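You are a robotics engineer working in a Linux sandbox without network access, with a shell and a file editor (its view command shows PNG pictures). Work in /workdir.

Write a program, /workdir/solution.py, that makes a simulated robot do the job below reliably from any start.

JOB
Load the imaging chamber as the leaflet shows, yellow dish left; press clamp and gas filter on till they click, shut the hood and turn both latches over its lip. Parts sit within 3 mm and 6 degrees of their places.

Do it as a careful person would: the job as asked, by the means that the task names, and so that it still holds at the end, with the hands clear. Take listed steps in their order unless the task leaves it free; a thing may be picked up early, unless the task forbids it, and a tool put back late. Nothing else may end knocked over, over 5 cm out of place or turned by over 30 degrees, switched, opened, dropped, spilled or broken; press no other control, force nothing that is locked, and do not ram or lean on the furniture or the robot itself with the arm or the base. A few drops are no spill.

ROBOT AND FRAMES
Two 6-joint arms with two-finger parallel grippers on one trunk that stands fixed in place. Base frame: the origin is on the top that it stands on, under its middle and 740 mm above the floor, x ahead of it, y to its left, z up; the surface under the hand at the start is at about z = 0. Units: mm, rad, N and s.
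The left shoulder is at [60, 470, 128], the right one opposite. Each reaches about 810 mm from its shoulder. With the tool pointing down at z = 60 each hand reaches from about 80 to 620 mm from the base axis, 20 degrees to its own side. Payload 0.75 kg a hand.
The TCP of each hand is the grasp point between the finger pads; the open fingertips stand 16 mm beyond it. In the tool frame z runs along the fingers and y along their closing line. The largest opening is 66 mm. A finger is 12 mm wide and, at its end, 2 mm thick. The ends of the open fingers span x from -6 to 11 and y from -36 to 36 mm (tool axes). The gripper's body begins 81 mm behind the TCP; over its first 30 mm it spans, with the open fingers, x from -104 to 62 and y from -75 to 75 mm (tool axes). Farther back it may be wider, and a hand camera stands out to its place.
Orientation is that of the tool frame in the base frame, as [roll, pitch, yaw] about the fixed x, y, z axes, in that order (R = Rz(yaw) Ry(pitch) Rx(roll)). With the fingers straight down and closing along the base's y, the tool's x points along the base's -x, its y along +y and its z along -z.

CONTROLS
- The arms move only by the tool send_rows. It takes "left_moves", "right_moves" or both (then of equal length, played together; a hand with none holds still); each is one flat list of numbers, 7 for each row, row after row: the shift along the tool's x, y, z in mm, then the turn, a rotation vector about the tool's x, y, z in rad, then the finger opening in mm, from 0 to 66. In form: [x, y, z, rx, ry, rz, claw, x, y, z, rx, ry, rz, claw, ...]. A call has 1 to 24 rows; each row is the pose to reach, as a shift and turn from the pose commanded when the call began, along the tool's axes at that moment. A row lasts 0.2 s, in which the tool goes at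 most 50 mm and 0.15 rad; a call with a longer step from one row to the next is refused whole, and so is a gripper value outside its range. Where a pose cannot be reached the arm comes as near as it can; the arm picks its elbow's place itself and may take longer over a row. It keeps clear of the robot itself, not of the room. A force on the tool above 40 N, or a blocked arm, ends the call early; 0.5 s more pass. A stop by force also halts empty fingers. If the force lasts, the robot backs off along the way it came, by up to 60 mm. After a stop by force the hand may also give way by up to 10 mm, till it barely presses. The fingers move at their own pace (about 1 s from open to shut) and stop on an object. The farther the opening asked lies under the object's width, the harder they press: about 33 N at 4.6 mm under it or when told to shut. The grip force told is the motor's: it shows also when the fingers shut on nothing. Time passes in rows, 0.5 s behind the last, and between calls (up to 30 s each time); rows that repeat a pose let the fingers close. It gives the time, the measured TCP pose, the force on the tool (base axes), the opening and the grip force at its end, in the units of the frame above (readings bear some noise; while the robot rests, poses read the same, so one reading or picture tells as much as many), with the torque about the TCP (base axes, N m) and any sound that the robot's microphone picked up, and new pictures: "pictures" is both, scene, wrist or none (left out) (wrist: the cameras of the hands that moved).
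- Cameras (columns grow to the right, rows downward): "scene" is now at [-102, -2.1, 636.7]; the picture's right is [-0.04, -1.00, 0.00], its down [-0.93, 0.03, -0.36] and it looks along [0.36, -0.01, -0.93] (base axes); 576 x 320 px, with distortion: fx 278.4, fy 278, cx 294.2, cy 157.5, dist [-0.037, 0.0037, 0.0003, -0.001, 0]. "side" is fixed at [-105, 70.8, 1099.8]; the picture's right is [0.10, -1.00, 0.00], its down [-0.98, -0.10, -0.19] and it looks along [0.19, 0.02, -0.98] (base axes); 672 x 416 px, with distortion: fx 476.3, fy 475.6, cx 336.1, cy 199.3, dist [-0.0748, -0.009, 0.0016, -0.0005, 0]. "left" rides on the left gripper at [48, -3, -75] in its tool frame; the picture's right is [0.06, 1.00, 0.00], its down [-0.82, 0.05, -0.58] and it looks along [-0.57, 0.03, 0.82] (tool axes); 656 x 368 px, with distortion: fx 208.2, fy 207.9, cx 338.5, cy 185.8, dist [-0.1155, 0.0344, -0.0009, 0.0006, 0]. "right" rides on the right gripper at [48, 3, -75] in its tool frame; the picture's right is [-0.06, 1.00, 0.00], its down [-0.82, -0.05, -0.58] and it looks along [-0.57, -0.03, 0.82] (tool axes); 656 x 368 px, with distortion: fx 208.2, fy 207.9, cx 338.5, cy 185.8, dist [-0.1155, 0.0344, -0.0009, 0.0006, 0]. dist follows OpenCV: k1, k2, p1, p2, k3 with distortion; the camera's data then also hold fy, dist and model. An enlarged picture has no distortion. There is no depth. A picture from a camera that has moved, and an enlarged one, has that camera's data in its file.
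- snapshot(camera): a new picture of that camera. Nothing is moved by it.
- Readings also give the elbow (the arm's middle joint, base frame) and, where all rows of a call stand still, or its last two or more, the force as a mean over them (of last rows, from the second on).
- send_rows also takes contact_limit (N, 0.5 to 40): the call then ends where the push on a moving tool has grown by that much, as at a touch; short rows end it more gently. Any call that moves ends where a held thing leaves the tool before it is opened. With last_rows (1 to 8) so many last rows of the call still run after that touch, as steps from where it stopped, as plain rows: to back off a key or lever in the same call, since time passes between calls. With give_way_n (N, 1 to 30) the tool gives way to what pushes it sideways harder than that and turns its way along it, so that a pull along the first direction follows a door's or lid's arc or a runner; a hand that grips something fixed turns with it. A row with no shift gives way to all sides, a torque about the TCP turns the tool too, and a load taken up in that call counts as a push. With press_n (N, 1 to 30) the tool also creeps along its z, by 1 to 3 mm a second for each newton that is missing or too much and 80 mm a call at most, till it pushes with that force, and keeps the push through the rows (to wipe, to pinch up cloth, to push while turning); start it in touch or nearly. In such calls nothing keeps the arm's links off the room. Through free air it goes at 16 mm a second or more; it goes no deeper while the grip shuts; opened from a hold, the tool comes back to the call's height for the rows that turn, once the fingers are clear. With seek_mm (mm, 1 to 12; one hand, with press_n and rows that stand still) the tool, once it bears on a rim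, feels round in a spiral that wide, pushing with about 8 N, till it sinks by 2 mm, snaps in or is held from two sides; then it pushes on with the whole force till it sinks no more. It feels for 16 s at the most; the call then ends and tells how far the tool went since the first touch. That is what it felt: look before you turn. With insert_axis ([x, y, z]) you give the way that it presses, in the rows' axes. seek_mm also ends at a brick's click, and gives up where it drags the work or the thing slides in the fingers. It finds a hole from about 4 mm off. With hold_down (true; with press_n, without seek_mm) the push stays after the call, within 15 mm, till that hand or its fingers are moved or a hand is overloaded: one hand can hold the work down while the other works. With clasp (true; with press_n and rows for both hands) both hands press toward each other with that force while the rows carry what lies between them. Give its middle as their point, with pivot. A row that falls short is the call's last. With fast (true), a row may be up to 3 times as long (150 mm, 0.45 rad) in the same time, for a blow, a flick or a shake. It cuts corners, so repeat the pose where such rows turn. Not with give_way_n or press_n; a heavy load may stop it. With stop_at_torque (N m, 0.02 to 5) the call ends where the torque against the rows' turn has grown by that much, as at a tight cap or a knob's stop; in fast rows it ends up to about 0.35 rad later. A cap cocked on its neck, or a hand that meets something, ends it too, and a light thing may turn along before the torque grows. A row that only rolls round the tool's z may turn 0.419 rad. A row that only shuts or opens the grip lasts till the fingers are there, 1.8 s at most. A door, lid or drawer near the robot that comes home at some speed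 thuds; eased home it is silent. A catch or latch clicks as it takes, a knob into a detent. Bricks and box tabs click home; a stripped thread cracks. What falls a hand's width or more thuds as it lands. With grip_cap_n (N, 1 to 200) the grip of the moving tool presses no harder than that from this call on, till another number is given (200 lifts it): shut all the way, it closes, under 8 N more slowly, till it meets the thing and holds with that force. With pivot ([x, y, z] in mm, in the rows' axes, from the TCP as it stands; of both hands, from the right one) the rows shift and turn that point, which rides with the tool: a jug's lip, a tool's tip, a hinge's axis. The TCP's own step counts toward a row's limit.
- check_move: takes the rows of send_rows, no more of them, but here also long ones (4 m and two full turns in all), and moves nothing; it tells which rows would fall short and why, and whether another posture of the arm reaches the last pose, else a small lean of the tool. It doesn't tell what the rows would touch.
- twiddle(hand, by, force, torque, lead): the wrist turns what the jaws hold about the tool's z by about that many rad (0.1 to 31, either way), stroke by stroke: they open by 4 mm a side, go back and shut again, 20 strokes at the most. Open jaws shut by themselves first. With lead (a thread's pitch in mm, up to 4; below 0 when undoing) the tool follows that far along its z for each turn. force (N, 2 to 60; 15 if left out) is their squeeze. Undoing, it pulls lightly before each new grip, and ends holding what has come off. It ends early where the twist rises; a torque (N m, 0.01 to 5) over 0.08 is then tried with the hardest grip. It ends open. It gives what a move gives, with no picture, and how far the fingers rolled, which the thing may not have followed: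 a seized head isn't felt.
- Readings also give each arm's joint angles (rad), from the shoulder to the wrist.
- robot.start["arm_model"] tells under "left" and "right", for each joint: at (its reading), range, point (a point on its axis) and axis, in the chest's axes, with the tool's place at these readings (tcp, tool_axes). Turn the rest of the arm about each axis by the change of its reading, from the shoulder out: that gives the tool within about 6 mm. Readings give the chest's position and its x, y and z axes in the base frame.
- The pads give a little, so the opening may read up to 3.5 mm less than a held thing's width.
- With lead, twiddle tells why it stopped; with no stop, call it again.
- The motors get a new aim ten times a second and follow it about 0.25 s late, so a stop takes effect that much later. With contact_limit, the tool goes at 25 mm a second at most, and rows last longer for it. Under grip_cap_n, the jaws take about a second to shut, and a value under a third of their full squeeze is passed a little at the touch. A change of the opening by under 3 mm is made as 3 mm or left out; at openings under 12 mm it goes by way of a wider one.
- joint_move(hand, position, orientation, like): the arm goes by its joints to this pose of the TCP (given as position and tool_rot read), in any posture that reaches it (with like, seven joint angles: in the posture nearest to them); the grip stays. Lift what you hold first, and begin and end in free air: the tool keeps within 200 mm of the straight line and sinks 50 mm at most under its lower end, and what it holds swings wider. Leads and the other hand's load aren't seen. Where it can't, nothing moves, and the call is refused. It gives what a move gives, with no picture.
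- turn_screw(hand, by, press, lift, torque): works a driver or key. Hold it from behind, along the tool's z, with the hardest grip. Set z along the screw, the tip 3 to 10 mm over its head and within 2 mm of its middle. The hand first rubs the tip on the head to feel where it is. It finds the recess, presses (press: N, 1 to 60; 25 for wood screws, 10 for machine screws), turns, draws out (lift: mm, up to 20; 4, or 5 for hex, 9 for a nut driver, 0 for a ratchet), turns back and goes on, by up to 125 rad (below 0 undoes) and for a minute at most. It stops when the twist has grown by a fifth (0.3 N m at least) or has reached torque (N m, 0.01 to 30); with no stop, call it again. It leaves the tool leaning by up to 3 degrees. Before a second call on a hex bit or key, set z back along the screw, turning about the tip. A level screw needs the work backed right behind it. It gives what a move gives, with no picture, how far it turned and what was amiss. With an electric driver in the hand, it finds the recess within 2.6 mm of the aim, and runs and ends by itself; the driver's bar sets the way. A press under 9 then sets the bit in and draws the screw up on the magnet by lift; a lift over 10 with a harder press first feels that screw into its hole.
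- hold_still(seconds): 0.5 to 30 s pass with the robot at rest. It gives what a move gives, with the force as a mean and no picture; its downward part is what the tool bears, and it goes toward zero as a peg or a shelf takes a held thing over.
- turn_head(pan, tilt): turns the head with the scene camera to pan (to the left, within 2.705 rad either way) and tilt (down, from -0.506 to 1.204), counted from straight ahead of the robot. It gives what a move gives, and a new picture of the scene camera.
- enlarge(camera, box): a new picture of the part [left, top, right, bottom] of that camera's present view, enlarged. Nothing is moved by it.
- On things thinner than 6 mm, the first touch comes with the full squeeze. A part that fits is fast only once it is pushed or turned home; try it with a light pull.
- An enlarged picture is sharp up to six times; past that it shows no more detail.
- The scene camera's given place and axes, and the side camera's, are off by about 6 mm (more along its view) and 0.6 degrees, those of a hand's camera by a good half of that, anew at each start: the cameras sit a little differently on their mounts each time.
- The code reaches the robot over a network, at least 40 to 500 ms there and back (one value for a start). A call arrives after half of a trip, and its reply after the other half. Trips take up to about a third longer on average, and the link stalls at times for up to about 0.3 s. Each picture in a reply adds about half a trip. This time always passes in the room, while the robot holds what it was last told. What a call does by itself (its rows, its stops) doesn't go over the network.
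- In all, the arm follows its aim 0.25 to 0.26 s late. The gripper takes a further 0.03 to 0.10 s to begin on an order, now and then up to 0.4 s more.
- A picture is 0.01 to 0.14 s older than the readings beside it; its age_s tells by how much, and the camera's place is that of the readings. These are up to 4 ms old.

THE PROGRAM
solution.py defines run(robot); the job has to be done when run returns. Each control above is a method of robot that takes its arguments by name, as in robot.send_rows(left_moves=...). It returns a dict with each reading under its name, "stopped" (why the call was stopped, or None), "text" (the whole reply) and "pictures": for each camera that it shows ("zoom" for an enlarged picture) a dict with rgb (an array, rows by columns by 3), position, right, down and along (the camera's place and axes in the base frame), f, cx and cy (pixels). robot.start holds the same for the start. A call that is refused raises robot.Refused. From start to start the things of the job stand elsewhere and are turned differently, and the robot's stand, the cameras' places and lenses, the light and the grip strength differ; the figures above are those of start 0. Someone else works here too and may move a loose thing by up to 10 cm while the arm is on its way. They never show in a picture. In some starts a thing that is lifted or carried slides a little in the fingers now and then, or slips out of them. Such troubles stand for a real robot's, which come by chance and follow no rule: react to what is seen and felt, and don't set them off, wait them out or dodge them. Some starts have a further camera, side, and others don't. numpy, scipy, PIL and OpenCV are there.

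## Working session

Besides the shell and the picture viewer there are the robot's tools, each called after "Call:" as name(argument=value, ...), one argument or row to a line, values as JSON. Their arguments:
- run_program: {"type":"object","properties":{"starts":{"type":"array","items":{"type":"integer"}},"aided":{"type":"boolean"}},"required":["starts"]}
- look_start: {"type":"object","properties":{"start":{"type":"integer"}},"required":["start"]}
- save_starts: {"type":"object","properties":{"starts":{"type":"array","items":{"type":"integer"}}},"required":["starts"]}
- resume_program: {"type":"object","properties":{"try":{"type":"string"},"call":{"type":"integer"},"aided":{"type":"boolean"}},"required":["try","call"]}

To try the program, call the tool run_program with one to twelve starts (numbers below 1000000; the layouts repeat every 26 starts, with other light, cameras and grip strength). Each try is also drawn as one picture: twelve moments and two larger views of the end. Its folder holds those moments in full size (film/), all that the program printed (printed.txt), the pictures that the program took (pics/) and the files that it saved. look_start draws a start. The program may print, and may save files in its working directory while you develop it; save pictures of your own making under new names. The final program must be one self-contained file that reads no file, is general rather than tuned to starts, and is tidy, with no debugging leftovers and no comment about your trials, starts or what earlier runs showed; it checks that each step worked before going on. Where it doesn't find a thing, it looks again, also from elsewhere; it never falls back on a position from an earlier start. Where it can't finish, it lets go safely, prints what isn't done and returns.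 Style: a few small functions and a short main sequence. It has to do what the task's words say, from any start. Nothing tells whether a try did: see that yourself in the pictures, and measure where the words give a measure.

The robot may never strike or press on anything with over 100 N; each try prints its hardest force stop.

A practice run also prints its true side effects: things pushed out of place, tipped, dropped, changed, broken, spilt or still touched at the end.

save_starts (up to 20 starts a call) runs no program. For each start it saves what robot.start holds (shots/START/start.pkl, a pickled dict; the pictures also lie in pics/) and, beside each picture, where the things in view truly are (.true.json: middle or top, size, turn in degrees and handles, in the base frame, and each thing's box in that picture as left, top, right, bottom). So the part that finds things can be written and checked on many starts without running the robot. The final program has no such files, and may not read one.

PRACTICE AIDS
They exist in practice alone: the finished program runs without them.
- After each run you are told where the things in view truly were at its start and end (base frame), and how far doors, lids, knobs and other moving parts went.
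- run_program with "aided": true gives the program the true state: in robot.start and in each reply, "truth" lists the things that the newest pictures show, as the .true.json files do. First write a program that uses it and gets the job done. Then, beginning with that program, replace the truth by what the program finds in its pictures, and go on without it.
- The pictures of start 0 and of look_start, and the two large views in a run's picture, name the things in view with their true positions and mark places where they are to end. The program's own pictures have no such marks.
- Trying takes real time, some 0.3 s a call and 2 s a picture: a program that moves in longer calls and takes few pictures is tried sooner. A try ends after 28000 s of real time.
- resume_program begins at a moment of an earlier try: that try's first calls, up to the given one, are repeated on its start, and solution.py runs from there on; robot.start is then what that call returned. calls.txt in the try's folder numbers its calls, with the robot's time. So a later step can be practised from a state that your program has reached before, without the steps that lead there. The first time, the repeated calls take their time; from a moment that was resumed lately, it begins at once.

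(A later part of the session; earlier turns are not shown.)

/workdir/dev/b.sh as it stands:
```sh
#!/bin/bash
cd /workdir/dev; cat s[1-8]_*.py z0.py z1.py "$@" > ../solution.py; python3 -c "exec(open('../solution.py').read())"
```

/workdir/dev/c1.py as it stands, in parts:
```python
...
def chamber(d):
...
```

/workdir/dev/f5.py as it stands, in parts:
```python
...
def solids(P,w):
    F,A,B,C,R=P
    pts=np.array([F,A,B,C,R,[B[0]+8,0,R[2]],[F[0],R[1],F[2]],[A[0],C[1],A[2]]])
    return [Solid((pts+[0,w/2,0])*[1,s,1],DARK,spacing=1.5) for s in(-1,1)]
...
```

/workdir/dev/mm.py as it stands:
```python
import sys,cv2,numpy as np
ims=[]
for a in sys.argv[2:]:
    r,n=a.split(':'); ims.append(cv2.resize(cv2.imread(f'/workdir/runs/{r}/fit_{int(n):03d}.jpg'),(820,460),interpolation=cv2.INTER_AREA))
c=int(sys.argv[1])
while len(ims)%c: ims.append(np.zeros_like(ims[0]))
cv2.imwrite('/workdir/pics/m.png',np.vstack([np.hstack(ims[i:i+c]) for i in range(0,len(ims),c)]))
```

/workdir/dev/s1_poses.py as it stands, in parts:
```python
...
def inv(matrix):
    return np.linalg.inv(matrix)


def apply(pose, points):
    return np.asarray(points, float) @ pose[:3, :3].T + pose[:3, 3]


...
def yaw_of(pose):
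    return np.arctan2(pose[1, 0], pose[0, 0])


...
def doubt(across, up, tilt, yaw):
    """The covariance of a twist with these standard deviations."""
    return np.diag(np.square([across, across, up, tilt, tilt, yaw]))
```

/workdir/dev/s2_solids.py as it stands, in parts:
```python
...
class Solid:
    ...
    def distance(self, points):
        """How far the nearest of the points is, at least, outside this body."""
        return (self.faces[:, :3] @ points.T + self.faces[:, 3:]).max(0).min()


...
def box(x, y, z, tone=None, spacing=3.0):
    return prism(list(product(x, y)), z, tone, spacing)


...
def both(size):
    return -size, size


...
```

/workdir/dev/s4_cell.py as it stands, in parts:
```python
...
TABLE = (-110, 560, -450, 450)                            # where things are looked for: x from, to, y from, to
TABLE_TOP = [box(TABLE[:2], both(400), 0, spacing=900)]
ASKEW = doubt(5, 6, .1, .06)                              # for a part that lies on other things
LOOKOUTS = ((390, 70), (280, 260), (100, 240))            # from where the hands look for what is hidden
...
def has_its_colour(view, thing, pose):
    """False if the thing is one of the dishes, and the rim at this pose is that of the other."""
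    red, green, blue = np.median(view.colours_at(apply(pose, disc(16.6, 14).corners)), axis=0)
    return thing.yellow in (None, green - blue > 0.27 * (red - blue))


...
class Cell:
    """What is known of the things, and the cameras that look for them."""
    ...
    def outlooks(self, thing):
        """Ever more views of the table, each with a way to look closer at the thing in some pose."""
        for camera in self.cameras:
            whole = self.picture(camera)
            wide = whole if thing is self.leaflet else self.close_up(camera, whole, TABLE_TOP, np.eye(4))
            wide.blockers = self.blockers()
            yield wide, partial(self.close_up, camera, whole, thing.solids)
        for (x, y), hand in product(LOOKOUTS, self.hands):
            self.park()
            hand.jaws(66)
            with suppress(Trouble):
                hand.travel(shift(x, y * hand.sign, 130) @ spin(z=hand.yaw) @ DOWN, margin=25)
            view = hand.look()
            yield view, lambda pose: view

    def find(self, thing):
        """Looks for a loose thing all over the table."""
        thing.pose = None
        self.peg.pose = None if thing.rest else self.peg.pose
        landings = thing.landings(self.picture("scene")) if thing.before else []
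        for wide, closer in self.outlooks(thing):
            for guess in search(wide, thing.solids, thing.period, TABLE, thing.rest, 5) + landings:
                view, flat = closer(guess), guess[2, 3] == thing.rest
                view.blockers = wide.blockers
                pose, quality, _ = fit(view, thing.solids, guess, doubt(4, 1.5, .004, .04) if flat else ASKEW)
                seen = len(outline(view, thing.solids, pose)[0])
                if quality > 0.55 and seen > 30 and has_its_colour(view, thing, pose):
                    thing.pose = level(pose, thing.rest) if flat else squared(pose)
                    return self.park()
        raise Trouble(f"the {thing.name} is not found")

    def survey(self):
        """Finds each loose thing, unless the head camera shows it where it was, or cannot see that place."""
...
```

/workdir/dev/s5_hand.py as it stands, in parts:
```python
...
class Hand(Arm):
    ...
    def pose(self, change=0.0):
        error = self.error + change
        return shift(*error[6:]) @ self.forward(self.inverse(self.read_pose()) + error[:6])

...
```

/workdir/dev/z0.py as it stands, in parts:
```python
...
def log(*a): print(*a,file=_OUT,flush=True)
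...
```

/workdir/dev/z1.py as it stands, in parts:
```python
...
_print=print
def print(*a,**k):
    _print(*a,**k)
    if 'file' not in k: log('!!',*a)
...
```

```bash
cd /workdir; for r in 68 70; do awk '/TEST: dropped (trough|clamp)/{f=1} f{print}' runs/057_start$r/log.txt | grep "TROUGH\|CLAMP\|!!\|plan\|reaches" | head -42 | cut -c1-130; echo; done
```

```text
!! TEST: dropped trough at share 0.64, [12.  74.9 63.2]
    fit 30 TROUGH q=0.36 n=198 d=[-1.1 -6.2 -0.2] [ 0.  -0.1 -1. ]
    fit 31 TROUGH q=0.35 n=249 d=[ 0.2  0.8 -0.6] [ 0.   0.  -0.4]
    fit 32 TROUGH q=0.29 n=266 d=[-4.4 -1.7 -0.6] [ 0.   0.  -0.8]
    fit 33 TROUGH q=0.06 n=257 d=[-1.5  1.6  0.2] [ 0.  -0.1 -0.9]
    fit 34 TROUGH q=0.05 n=266 d=[5.6 0.7 0.3] [ 0.   0.  -0.1]
    fit 35 TROUGH q=0.25 n=225 d=[ 1.5 -4.1 -3.7] [-5.7 -2.3 -2.6]
    fit 36 TROUGH q=0.00 n=196 d=[ 0.3 -0.6 -0.2] [-2.8 -1.9  1.2]
    fit 37 TROUGH q=0.09 n=238 d=[12.1 -2.7 10.5] [ 5.   3.8 -2.8]
    fit 38 TROUGH q=0.00 n=310 d=[1.1 1.8 0.2] [-0.   0.1  0. ]
    fit 39 TROUGH q=0.03 n=310 d=[1.  1.2 0.2] [-0.   0.1  0.2]
    fit 40 TROUGH q=0.03 n=310 d=[1.2 1.5 0.1] [-0.   0.1  0. ]
    fit 41 TROUGH q=0.05 n=310 d=[ 1.  -2.2  0.1] [-0.   0.1  0.2]
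    fit 42 TROUGH q=0.03 n=310 d=[ 1.2 -0.8  0.1] [0. 0. 0.]
    fit 43 TROUGH q=0.28 n=217 d=[-2.  -5.8 -2.7] [ 2.7  3.5 -0.8]
    fit 44 TROUGH q=0.10 n=200 d=[-3.1  1.6 -1.6] [-0.8  3.1 -0.4]
    fit 45 TROUGH q=0.06 n=250 d=[-2.1 -2.9 -2.4] [ 1.4  3.3 -1.4]
    fit 47 TROUGH q=0.28 n=256 d=[ 2.8 -2.4  0.4] [ 0.  -0.   1.2]
    fit 48 TROUGH q=0.00 n=296 d=[0.3 0.3 0. ] [-0.  -0.   0.9]
    fit 49 TROUGH q=0.15 n=210 d=[-9.1  1.1  0.7] [ 0.  -0.   1.1]
    fit 50 TROUGH q=0.47 n=54 d=[-4.5 -0.  -0.3] [0.  0.  0.9]
    fit 51 TROUGH q=0.00 n=98 d=[ 0.  -0.7 -0. ] [ 0.  0. -1.]
    fit 52 TROUGH q=0.02 n=60 d=[10.8 -0.1 -7.5] [-4.   1.5 -4.1]
    fit 53 TROUGH q=0.02 n=64 d=[ 9.8 -0.7 -7.1] [-6.1  0.  -4.7]
    fit 54 TROUGH q=0.12 n=69 d=[ 7.5  3.8 -5. ] [-1.2  2.2  0.2]
    fit 56 TROUGH q=0.35 n=134 d=[ 2.   0.9 -0. ] [-0.  -0.  -1.2]
    fit 57 TROUGH q=0.05 n=264 d=[-0.8 -0.4 -0.2] [-0.   0.  -0.1]
    fit 58 TROUGH q=0.09 n=260 d=[-0.6  0.1  0.1] [0.  0.  0.9]
    fit 59 TROUGH q=0.06 n=259 d=[-2.2 -1.2 -0.2] [ 0.  -0.   3.1]
    fit 60 TROUGH q=0.00 n=258 d=[0.3 0.5 0.2] [-0.   0.  -0.1]
    fit 61 TROUGH q=0.00 n=0 d=[0. 0. 0.] [0. 0. 0.]
    fit 62 TROUGH q=0.00 n=0 d=[0. 0. 0.] [0. 0. 0.]
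    fit 63 TROUGH q=0.00 n=0 d=[0. 0. 0.] [0. 0. 0.]
    fit 65 TROUGH q=0.77 n=194 d=[ 2.3 -1.5  0.5] [ 0.  -0.  -1.3]
    fit 69 CLAMP q=0.94 n=220 d=[ 0.1 -0.  -0. ] [-0.  0. -0.]
>> plan_grip trough
   reaches right [  54.4 -309.9   27. ] 12 False
   reaches right [  49.3 -310.5   27. ] 12 False
   reaches right [  54.7 -312.6   27.8] 12 False
   reaches right [  10.1 -317.8   27.8] 12 False
   reaches right [  79.3 -307.    27. ] 12 False
   reaches right [  29.6 -312.8   27. ] 12 False

!! TEST: dropped clamp at share 0.75, [-45.6  54.4  34. ]
    fit 196 CLAMP q=0.62 n=45 d=[-0.8 -1.7  0. ] [ 0.  -0.  -0.9]
>> plan_grip clamp
!! no hand reaches the clamp and its place
>> plan_grip clamp
!! no hand reaches the clamp and its place
>> plan_grip clamp
!! no hand reaches the clamp and its place
>> plan_grip clamp
!! no hand reaches the clamp and its place
>> plan_grip clamp
!! no hand reaches the clamp and its place
>> plan_grip clamp
!! no hand reaches the clamp and its place
>> plan_grip clamp
!! no hand reaches the clamp and its place
!! Not done: load the clamp, load the gas filter, shut the hood, turn the left latch, turn the right latch
```

```bash
cd /workdir; python3 dev/mm.py 2 057_start68:35 057_start68:43 057_start68:65 057_start70:196
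```

```text
(no output)
```

View /workdir/pics/m.png

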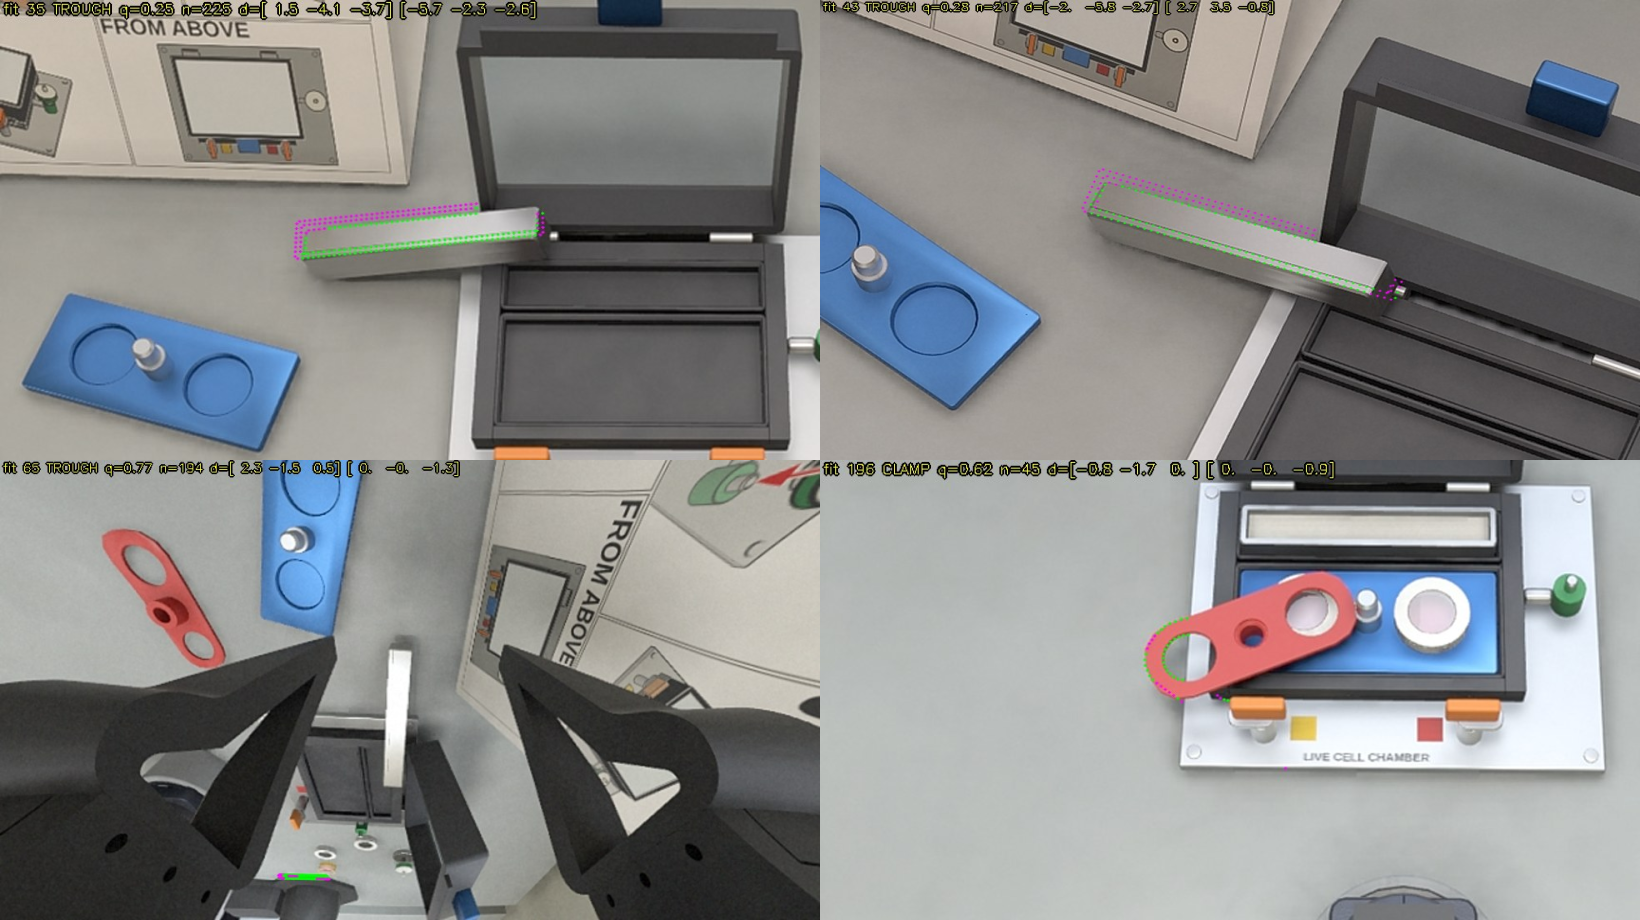

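```bash
cd /workdir; python3 - <<'E'
import glob,re,os
n=0
for d in sorted(glob.glob('runs/0[3-5]*_start*')):
    f=d+'/log.txt'
    if os.path.exists(f):
        step='';prev=[]
        L=open(f).read().split('\n')
        n+= any('turn_latch' in l for l in L)
        for i,l in enumerate(L):
            if l.startswith('>> load'): step=l[8:]
            if l.startswith('>> ') and l.split()[1] in('pick','set_down','line_up','lower','put_back'): ph=l.split()[1]
            if l.startswith('!!') and any(k in l for k in('left the tool','slid','not in the fingers')): print(d[5:],step,ph,'|',l[:100])
    elif os.path.exists(d+'/printed.txt'):
        n+=1
        for l in open(d+'/printed.txt'):
            if any(k in l for k in('left the tool','slid','not in the fingers')): print(d[5:],'(clean)',l[:100].strip())
print(n)
E
```

```text
037_start60 carrier pick | !! the left hand was stopped: stopped in row 6 (left hand): the held thing left the tool; the comman
037_start60 carrier set_down | !! the left hand was stopped: stopped in row 8 (left hand): the held thing left the tool; the comman
037_start79 carrier set_down | !! the left hand was stopped: stopped in row 10 (left hand): the held thing left the tool; the comma
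044_start13 (clean) the carrier has slid or turned in the fingers
044_start13 (clean) the carrier has slid or turned in the fingers
044_start17 (clean) the left hand was stopped: stopped in row 6 (left hand): the held thing left the tool; the commanded
046_start13 carrier set_down | !! the carrier has slid or turned in the fingers
047_start46 carrier pick | !! the left hand was stopped: stopped in row 6 (left hand): the held thing left the tool; the comman
048_start65 carrier set_down | !! the carrier has slid or turned in the fingers
048_start66 cover of the red dish pick | !! the cover of the red dish has slid or turned in the fingers
048_start67 clamp set_down | !! the clamp has slid or turned in the fingers
049_start51 trough pick | !! the left hand was stopped: stopped in row 6 (left hand): the held thing left the tool; the comman
049_start91 carrier set_down | !! the carrier has slid or turned in the fingers
049_start91 carrier set_down | !! the carrier has slid or turned in the fingers
054_start120 trough set_down | !! the left hand was stopped: stopped in row 13 (left hand): the held thing left the tool; the comma
054_start120 trough pick | !! the trough is not in the fingers
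124
```

```bash
cd /workdir/dev; python3 - <<'E'
def sub(f,a,b):
    s=open(f).read(); assert s.count(a)==1,(f,a); open(f,'w').write(s.replace(a,b))
sub('s4_cell.py','''ASKEW = doubt(''','''FOOTPRINT = box((-92, 70), (-122, 94), both(60))          # the chamber's, where nothing can lie on the table
ASKEW = doubt(''')
sub('s4_cell.py','''"""Ever more views of the table, each with a way to look closer at the thing in some pose."""''',
 '''"""Ever more views, each with the area that it shows and a way to look closer at the thing in some pose."""''')
sub('s4_cell.py','yield wide, partial(','yield wide, TABLE, partial(')
sub('s4_cell.py','yield view, lambda pose: view','yield view, np.repeat((x, y * hand.sign), 2) + (-190, 190, -220, 220), lambda pose: view')
sub('s4_cell.py','for wide, closer in self.outlooks(thing):','for wide, area, closer in self.outlooks(thing):')
sub('s4_cell.py','thing.period, TABLE, thing.rest, 5)','thing.period, area, thing.rest, 5)')
sub('s4_cell.py','''                if quality > 0.55 and seen > 30 and has_its_colour(view, thing, pose):
''','''                buried = flat and FOOTPRINT.distance(apply(inv(self.chamber.pose) @ pose, thing.solids[0].points)) < 0
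                if quality > 0.55 and seen > 30 and has_its_colour(view, thing, pose) and not buried:
''')
E
awk 'length>120{print FILENAME": "FNR}' s[1-8]_*.py; cat zn.py; cat > zh.py <<'E'

# the fixed cameras fail to show some parts, so that the hands must look
_out=Cell.outlooks; _hid=set()
def _outlooks(cell,thing):
    hide=thing.name in ('trough','red dish','gas filter','clamp') and thing.name not in _hid
    _hid.add(thing.name)
    for n,o in enumerate(_out(cell,thing)):
        if not(hide and n<len(cell.cameras)):
            log('  outlook',thing.name,n); yield o
Cell.outlooks=_outlooks
def load(cell,part):
    cell.survey()
    for p in cell.parts: _print(p.name,(p.pose[:3,3]).round(),np.degrees(yaw_of(p.pose)).round())
    _print('chamber',cell.chamber.pose[:3,3]); raise SystemExit
E
./b.sh zn.py zh.py
```

```text
_set_up=Cell.set_up
def _su(cell):
    _set_up(cell); cell.cameras=["scene"]
Cell.set_up=_su
```

Call:
run_program(
  starts=[37,39,43,30],
  aided=true,
)

```text
start 37: the program ran to its end; ended at 294 s after 137 calls; force stops 0; side effects: none; picture: runs/058_start37/film.png
truly, at the start (base frame, mm): wick trough middle [414.0, 108.0, 10.0], turned -83.0 degrees; dish carrier middle [205.0, 227.0, 17.0], turned -81.0 degrees; imaging dish middle [110.0, -260.0, 7.0], turned -69.0 degrees; dish cover middle [249.0, -188.0, 5.0], turned -95.0 degrees; imaging dish middle [118.0, -179.0, 7.0], turned -98.0 degrees; dish cover middle [329.0, -277.0, 5.0], turned -89.0 degrees; dish clamp middle [8.0, 235.0, 8.0], turned -100.0 degrees; gas filter middle [341.0, -181.0, 24.0], turned -58.0 degrees; chamber hood middle [316.0, 20.0, 85.0], turned to 105.0 degrees (shut 0.0, open 105.0); filter peg middle [341.0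, -181.0, 7.0], turned -58.0 degrees; left hood latch middle [137.0, 76.0, 38.0], turned to 0.0 degrees (shut 90.0, open 0.0); right hood latch middle [137.0, -36.0, 38.0], turned to 0.0 degrees (shut 90.0, open 0.0); leaflet middle [435.0, 407.0, 133.0], turned -90.0 degrees
truly, at the end (base frame, mm): wick trough middle [414.0, 108.0, 10.0], turned -83.0 degrees; dish carrier middle [205.0, 227.0, 17.0], turned -81.0 degrees; imaging dish middle [110.0, -260.0, 7.0], turned -69.0 degrees; dish cover middle [249.0, -188.0, 5.0], turned -95.0 degrees; imaging dish middle [118.0, -179.0, 7.0], turned -98.0 degrees; dish cover middle [329.0, -277.0, 5.0], turned -89.0 degrees; dish clamp middle [8.0, 235.0, 8.0], turned -100.0 degrees; gas filter middle [341.0, -181.0, 24.0], turned -58.0 degrees; leaflet middle [435.0, 407.0, 133.0], turned -90.0 degrees; filter peg middle [341.0, -181.0, 7.0], turned -58.0 degrees
truly, parts that move: chamber hood turns from 0 (shut) to 105 (open) degrees: 105 at the start, 105 to 105 on the way, 105 at the end; left hood latch turns from 90 (shut) to 0 (open) degrees: 0 at the start, 0 to 0 on the way, 0 at the end; right hood latch turns from 90 (shut) to 0 (open) degrees: 0 at the start, 0 to 0 on the way, 0 at the end
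the red dish is not found
trough [420. 121.   0.] -82.0
carrier [209. 238.   0.] -81.0
yellow dish [ 120. -251.    0.] -0.0
red dish [ 127. -170.    0.] -0.0
cover of the yellow dish [ 259. -177.    0.] -0.0
cover of the red dish [ 340. -266.    0.] -0.0
clamp [ 13. 243.   0.] 81.0
gas filter [ 349. -173.    8.] 0.0
chamber [222.   30.4   0. ]

start 39: the program ran to its end; ended at 239 s after 126 calls; force stops 0; side effects: none; picture: runs/058_start39/film.png
truly, at the start (base frame, mm): wick trough middle [284.0, 242.0, 10.0], turned -89.0 degrees; dish carrier middle [154.0, 323.0, 17.0], turned -86.0 degrees; imaging dish middle [81.0, -207.0, 7.0], turned -61.0 degrees; dish cover middle [195.0, -159.0, 5.0], turned -91.0 degrees; imaging dish middle [18.0, -85.0, 7.0], turned -122.0 degrees; dish cover middle [221.0, -249.0, 5.0], turned -101.0 degrees; dish clamp middle [33.0, 290.0, 8.0], turned -67.0 degrees; gas filter middle [263.0, -112.0, 24.0], turned -101.0 degrees; leaflet middle [420.0, 308.0, 133.0], turned -93.0 degrees; filter peg middle [263.0, -112.0, 7.0], turned -101.0 degrees
truly, at the end (base frame, mm): wick trough middle [284.0, 242.0, 10.0], turned -89.0 degrees; dish carrier middle [154.0, 323.0, 17.0], turned -86.0 degrees; imaging dish middle [81.0, -207.0, 7.0], turned -61.0 degrees; dish cover middle [195.0, -159.0, 5.0], turned -91.0 degrees; imaging dish middle [18.0, -85.0, 7.0], turned -122.0 degrees; dish cover middle [221.0, -249.0, 5.0], turned -101.0 degrees; dish clamp middle [33.0, 290.0, 8.0], turned -67.0 degrees; gas filter middle [263.0, -112.0, 24.0], turned -101.0 degrees; leaflet middle [420.0, 308.0, 133.0], turned -93.0 degrees; chamber hood middle [266.0, 70.0, 85.0], turned to 105.0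 degrees (shut 0.0, open 105.0); filter peg middle [263.0, -112.0, 7.0], turned -101.0 degrees; left hood latch middle [87.0, 126.0, 38.0], turned to 0.0 degrees (shut 90.0, open 0.0)
truly, parts that move: chamber hood turns from 0 (shut) to 105 (open) degrees: 105 at the start, 105 to 105 on the way, 105 at the end; left hood latch turns from 90 (shut) to 0 (open) degrees: 0 at the start, 0 to 0 on the way, 0 at the end; right hood latch turns from 90 (shut) to 0 (open) degrees: 0 at the start, 0 to 0 on the way, 0 at the end
trough [285. 248.   0.] -88.0
carrier [155. 328.   0.] -85.0
yellow dish [  88. -203.    0.] -0.0
red dish [ 24. -82.   0.] -0.0
cover of the yellow dish [ 202. -153.    0.] -0.0
cover of the red dish [ 228. -243.    0.] -0.0
clamp [ 35. 294.   0.] -66.0
gas filter [ 270. -105.    8.] 0.0
chamber [169.3  75.4   0. ]

start 43: the program ran to its end; ended at 291 s after 147 calls; force stops 0; side effects: none; picture: runs/058_start43/film.png
truly, at the start (base frame, mm): wick trough middle [244.0, 158.0, 10.0], turned -96.0 degrees; dish carrier middle [168.0, 190.0, 17.0], turned -82.0 degrees; imaging dish middle [93.0, -296.0, 7.0], turned -81.0 degrees; dish cover middle [198.0, -209.0, 5.0], turned -84.0 degrees; imaging dish middle [-5.0, -220.0, 7.0], turned -64.0 degrees; dish cover middle [263.0, -344.0, 5.0], turned -105.0 degrees; dish clamp middle [38.0, 124.0, 8.0], turned -117.0 degrees; gas filter middle [369.0, -190.0, 24.0], turned -113.0 degrees; leaflet middle [406.0, 308.0, 133.0], turned -96.0 degrees; filter peg middle [369.0, -190.0, 7.0], turned -113.0 degrees; chamber hood middle [266.0, -30.0, 85.0], turned to 105.0 degrees (shut 0.0, open 105.0); right hood latch middle [87.0, -86.0, 38.0], turned to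 0.0 degrees (shut 90.0, open 0.0)
truly, at the end (base frame, mm): wick trough middle [244.0, 158.0, 10.0], turned -96.0 degrees; dish carrier middle [168.0, 190.0, 17.0], turned -82.0 degrees; imaging dish middle [93.0, -296.0, 7.0], turned -81.0 degrees; dish cover middle [198.0, -209.0, 5.0], turned -84.0 degrees; imaging dish middle [-5.0, -220.0, 7.0], turned -64.0 degrees; dish cover middle [263.0, -344.0, 5.0], turned -105.0 degrees; dish clamp middle [38.0, 124.0, 8.0], turned -117.0 degrees; gas filter middle [369.0, -190.0, 24.0], turned -113.0 degrees; leaflet middle [406.0, 308.0, 133.0], turned -96.0 degrees; filter peg middle [369.0, -190.0, 7.0], turned -113.0 degrees
truly, parts that move: chamber hood turns from 0 (shut) to 105 (open) degrees: 105 at the start, 105 to 105 on the way, 105 at the end; right hood latch turns from 90 (shut) to 0 (open) degrees: 0 at the start, 0 to 0 on the way, 0 at the end; left hood latch turns from 90 (shut) to 0 (open) degrees: 0 at the start, 0 to 0 on the way, 0 at the end
the gas filter is not found
trough [245. 154.   0.] 84.0
carrier [169. 186.   0.] -82.0
yellow dish [  96. -300.    0.] -0.0
red dish [  -3. -224.    0.] 0.0
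cover of the yellow dish [ 201. -213.    0.] 0.0
cover of the red dish [ 266. -348.    0.] -0.0
clamp [ 40. 120.   0.] 63.0
gas filter [ 370. -193.    8.] 0.0
chamber [166.7 -33.8   0. ]

start 30: the program ran to its end; ended at 266 s after 138 calls; force stops 0; side effects: none; picture: runs/058_start30/film.png
truly, at the start (base frame, mm): wick trough middle [240.0, 294.0, 10.0], turned -81.0 degrees; dish carrier middle [141.0, 305.0, 17.0], turned -81.0 degrees; imaging dish middle [36.0, -251.0, 7.0], turned -88.0 degrees; dish cover middle [136.0, -123.0, 5.0], turned -83.0 degrees; imaging dish middle [53.0, -165.0, 7.0], turned -64.0 degrees; dish cover middle [232.0, -248.0, 5.0], turned -62.0 degrees; dish clamp middle [16.0, 290.0, 8.0], turned -94.0 degrees; gas filter middle [297.0, -145.0, 24.0], turned -105.0 degrees; chamber hood middle [266.0, 70.0, 85.0], turned to 105.0 degrees (shut 0.0, open 105.0); leaflet middle [394.0, 403.0, 133.0], turned -91.0 degrees; filter peg middle [297.0, -145.0, 7.0], turned -105.0 degrees; right hood latch middle [87.0, 14.0, 38.0], turned to 0.0 degrees (shut 90.0, open 0.0); left hood latch middle [87.0, 126.0, 38.0], turned to 0.0 degrees (shut 90.0, open 0.0)
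truly, at the end (base frame, mm): wick trough middle [240.0, 294.0, 10.0], turned -81.0 degrees; dish carrier middle [141.0, 305.0, 17.0], turned -81.0 degrees; imaging dish middle [36.0, -251.0, 7.0], turned -88.0 degrees; dish cover middle [136.0, -123.0, 5.0], turned -83.0 degrees; imaging dish middle [53.0, -165.0, 7.0], turned -64.0 degrees; dish cover middle [232.0, -248.0, 5.0], turned -62.0 degrees; dish clamp middle [16.0, 290.0, 8.0], turned -94.0 degrees; gas filter middle [297.0, -145.0, 24.0], turned -105.0 degrees; leaflet middle [394.0, 403.0, 133.0], turned -91.0 degrees; filter peg middle [297.0, -145.0, 7.0], turned -105.0 degrees; chamber hood middle [266.0, 70.0, 85.0], turned to 105.0 degrees (shut 0.0, open 105.0); left hood latch middle [87.0, 126.0, 38.0], turned to 0.0 degrees (shut 90.0, open 0.0)
truly, parts that move: chamber hood turns from 0 (shut) to 105 (open) degrees: 105 at the start, 105 to 105 on the way, 105 at the end; right hood latch turns from 90 (shut) to 0 (open) degrees: 0 at the start, 0 to 0 on the way, 0 at the end; left hood latch turns from 90 (shut) to 0 (open) degrees: 0 at the start, 0 to 0 on the way, 0 at the end
the red dish is not found
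trough [242. 291.   0.] -81.0
carrier [141. 302.   0.] -80.0
yellow dish [  41. -256.    0.] -0.0
red dish [  57. -169.    0.] 0.0
cover of the yellow dish [ 140. -126.    0.] -0.0
cover of the red dish [ 237. -251.    0.] 0.0
clamp [ 18. 286.   0.] 86.0
gas filter [ 301. -146.    8.] 0.0
chamber [167.6  66.9   0. ]
```

```bash
cd /workdir; awk '/outlook red dish/{f=1} /not found/{f=0} f{print}' runs/058_start37/log.txt | grep "outlook\|DISH" | head -40 | cut -c1-100;  awk '/outlook gas filter/{f=1} /not found/{f=0} f{print}' runs/058_start43/log.txt | grep "outlook\|FILTER" | head -36 | cut -c1-100
```

```text
  outlook red dish 1
    fit 12 DISH q=0.00 n=96 d=[0. 0. 0.] [-0. -0.  0.]
    fit 13 DISH q=0.00 n=100 d=[0. 0. 0.] [ 0.  0. -0.]
    fit 14 DISH q=0.00 n=100 d=[0. 0. 0.] [-0. -0. -0.]
    fit 15 DISH q=0.00 n=100 d=[0. 0. 0.] [ 0.  0. -0.]
    fit 16 DISH q=0.00 n=100 d=[0. 0. 0.] [-0.  0. -0.]
  outlook red dish 2
    fit 18 DISH q=0.00 n=37 d=[ 1.1  1.1 -0. ] [ 0.  0. -0.]
    fit 19 DISH q=0.00 n=94 d=[ 0.  0. -0.] [-0.  0. -0.]
    fit 20 DISH q=0.00 n=100 d=[-0.2  0.1  0. ] [-0. -0. -0.]
    fit 21 DISH q=0.00 n=100 d=[0. 0. 0.] [-0. -0. -0.]
    fit 22 DISH q=0.00 n=96 d=[ 0.  0. -0.] [-0.  0.  0.]
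  outlook red dish 3
    fit 24 DISH q=0.00 n=83 d=[ 2.1  0.6 -0.2] [-0.  0.  0.]
    fit 25 DISH q=0.01 n=68 d=[ 1.3 -2.1 -0. ] [ 0.  0. -0.]
    fit 26 DISH q=0.01 n=55 d=[ 2.5  2.  -0.3] [-0.  0. -0.]
    fit 27 DISH q=0.00 n=85 d=[ 2.5 -0.3 -0.2] [0. 0. 0.]
    fit 28 DISH q=0.05 n=28 d=[ 1.4 -0.8  0.1] [0. 0. 0.]
  outlook red dish 4
    fit 30 DISH q=0.74 n=51 d=[-1.1  1.3  0.3] [ 0.  0. -0.]
    fit 31 DISH q=0.01 n=70 d=[ 0.  -2.3 -0.1] [0. 0. 0.]
    fit 32 DISH q=0.01 n=84 d=[-0.9 -0.5  0.1] [ 0. -0.  0.]
    fit 33 DISH q=0.00 n=56 d=[-0.3 -1.7 -0.2] [ 0. -0.  0.]
    fit 34 DISH q=0.01 n=29 d=[-0.8 -3.  -0.1] [ 0. -0. -0.]
  outlook red dish 5
    fit 36 DISH q=0.18 n=100 d=[-3.4  1.4  0.7] [-0.   0.  -0.1]
    fit 37 DISH q=0.09 n=100 d=[ 1.3 -0.3 -0.1] [-0. -0. -0.]
    fit 38 DISH q=0.15 n=58 d=[ 3.3 -6.3 -0. ] [0. 0. 0.]
    fit 39 DISH q=0.09 n=95 d=[ 0.2 -1.4  0. ] [ 0.  0. -0.]
    fit 40 DISH q=0.06 n=100 d=[-2.4 -0.8  0.1] [ 0.  0. -0.]
  outlook red dish 6
    fit 42 DISH q=0.52 n=94 d=[1.  0.6 0.2] [ 0.  -0.  -0.1]
    fit 43 DISH q=0.97 n=42 d=[1.  0.7 0. ] [-0. -0.  0.]
    fit 44 DISH q=0.01 n=89 d=[ 1.2 -1.  -0. ] [ 0. -0. -0.]
    fit 45 DISH q=0.00 n=93 d=[-1.2  0.6  0. ] [-0. -0. -0.]
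    fit 46 DISH q=0.00 n=89 d=[ 0.6 -0.8 -0. ] [0. 0. 0.]
  outlook red dish 0
    fit 49 DISH q=0.83 n=100 d=[-0.5  1.4 -1. ] [ 0.   0.  -0.1]
  outlook clamp 1
  outlook clamp 2
  outlook gas filter 1
    fit 83 FILTER q=0.17 n=31 d=[ 1.1 -1.5  0.5] [ 0.  0. -0.]
    fit 84 FILTER q=0.28 n=47 d=[-0.4 -1.7  0.3] [-0.  0.  0.]
    fit 85 FILTER q=0.76 n=27 d=[-0.5 -1.1  0.3] [ 0. -0.  0.]
    fit 86 FILTER q=0.25 n=40 d=[ 0.6  0.3 -0. ] [-0.  0.  0.]
    fit 87 FILTER q=0.26 n=20 d=[0.8 0.  0. ] [-0.  0.  0.]
  outlook gas filter 2
    fit 89 FILTER q=0.17 n=37 d=[-2.6  0.9  0.3] [-0. -0.  0.]
    fit 90 FILTER q=0.15 n=47 d=[-1.   0.3  0.1] [-0.  0.  0.]
    fit 91 FILTER q=0.03 n=48 d=[-0.   0.9  0.2] [-0.  0. -0.]
    fit 92 FILTER q=0.05 n=48 d=[0.6 0.7 0.1] [-0.  0.  0.]
    fit 93 FILTER q=0.19 n=48 d=[-2.1  1.6  0.1] [-0. -0.  0.]
  outlook gas filter 3
    fit 95 FILTER q=0.20 n=37 d=[ 1.7  6.  -0.6] [-0.  0.  0.]
    fit 96 FILTER q=0.07 n=20 d=[ 0.4  0.8 -0.1] [-0. -0. -0.]
    fit 97 FILTER q=0.18 n=48 d=[ 6.7 -2.2  0.1] [ 0.  0. -0.]
    fit 98 FILTER q=0.05 n=47 d=[ 0.9  0.7 -0. ] [-0.  0.  0.]
    fit 99 FILTER q=0.15 n=12 d=[ 1.1 -0.1  0.1] [-0.  0.  0.]
  outlook gas filter 4
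    fit 101 FILTER q=0.15 n=26 d=[ 0.3 -0.8  0.1] [ 0.  0. -0.]
    fit 102 FILTER q=0.41 n=18 d=[-1.5  0.8  0.2] [-0.  0.  0.]
    fit 103 FILTER q=0.32 n=48 d=[ 1.1 -0.6  0.7] [ 0.  0. -0.]
    fit 104 FILTER q=0.26 n=22 d=[0.5 1.2 0.2] [0. 0. 0.]
    fit 105 FILTER q=0.04 n=45 d=[-3.5  0.4  0.2] [-0. -0.  0.]
  outlook gas filter 5
    fit 107 FILTER q=0.03 n=48 d=[-0.5 -0.5  0.2] [-0. -0.  0.]
    fit 108 FILTER q=0.07 n=48 d=[1.4 0.9 0.2] [-0.  0. -0.]
    fit 109 FILTER q=0.02 n=48 d=[0.4 0.4 0.1] [-0.  0.  0.]
    fit 110 FILTER q=0.03 n=48 d=[-0.  -0.7  0.1] [ 0. -0. -0.]
    fit 111 FILTER q=0.02 n=47 d=[0.2 0.1 0. ] [-0.  0.  0.]
  outlook gas filter 6
    fit 113 FILTER q=0.18 n=35 d=[-1.2  0.7  0. ] [-0. -0.  0.]
    fit 114 FILTER q=0.18 n=39 d=[3.9 3.6 0.5] [-0.  0. -0.]
    fit 115 FILTER q=0.03 n=48 d=[2.  5.1 0. ] [-0.  0.  0.]
    fit 116 FILTER q=0.10 n=48 d=[-0.   0.5  0.1] [-0.  0. -0.]
    fit 117 FILTER q=0.06 n=48 d=[-2.1 -2.2  0.1] [ 0. -0.  0.]
```

```bash
cd /workdir/dev; ls; wc -l s[1-8]_*.py; cat b.sh; ls ../runs | tail -5
```

```text
a1.pkl
a1.py
a2.py
b.sh
ba.py
ba2.py
base.py
build.sh
c1.py
c2.pkl
c2.py
c3.py
d1.py
d2.py
d3.py
d4.py
e1.py
e2.py
e3.py
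e4.py
e5.py
f1.py
f2.py
f3.py
f4.pkl
f4.py
f5.pkl
f5.py
guard2.pkl
h0.py
j1.py
j2.py
log.txt
m1.py
mm.py
mont.py
old
p1_geom.py
p2_vision.py
s1_poses.py
s2_solids.py
s3_vision.py
s4_cell.py
s5_hand.py
s6_steps.py
sl.py
st.py
stats.py
t1.py
t2.py
t3.py
t4.py
t5.py
t6.py
t7.py
t8.py
t9.py
tools.py
u1.py
u2.py
u3.py
u4.py
u5.py
u6.py
v1.py
v2.py
v3.py
v4.py
v5.py
vt.py
w1.py
w2.py
w3.py
w4.py
w5.py
w6.py
w7.py
x1.py
z0.py
z1.py
zb.py
zc.py
zd.py
ze.py
zg.py
zh.py
zn.py
zq.py
zr.py
zs.py
zt.py
zu.py
zx.py
zy.py
   93 s1_poses.py
  137 s2_solids.py
  161 s3_vision.py
  202 s4_cell.py
  247 s5_hand.py
  301 s6_steps.py
 1141 total
#!/bin/bash
cd /workdir/dev; cat s[1-8]_*.py z0.py z1.py "$@" > ../solution.py; python3 -c "exec(open('../solution.py').read())"
057_start70
058_start30
058_start37
058_start39
058_start43
```

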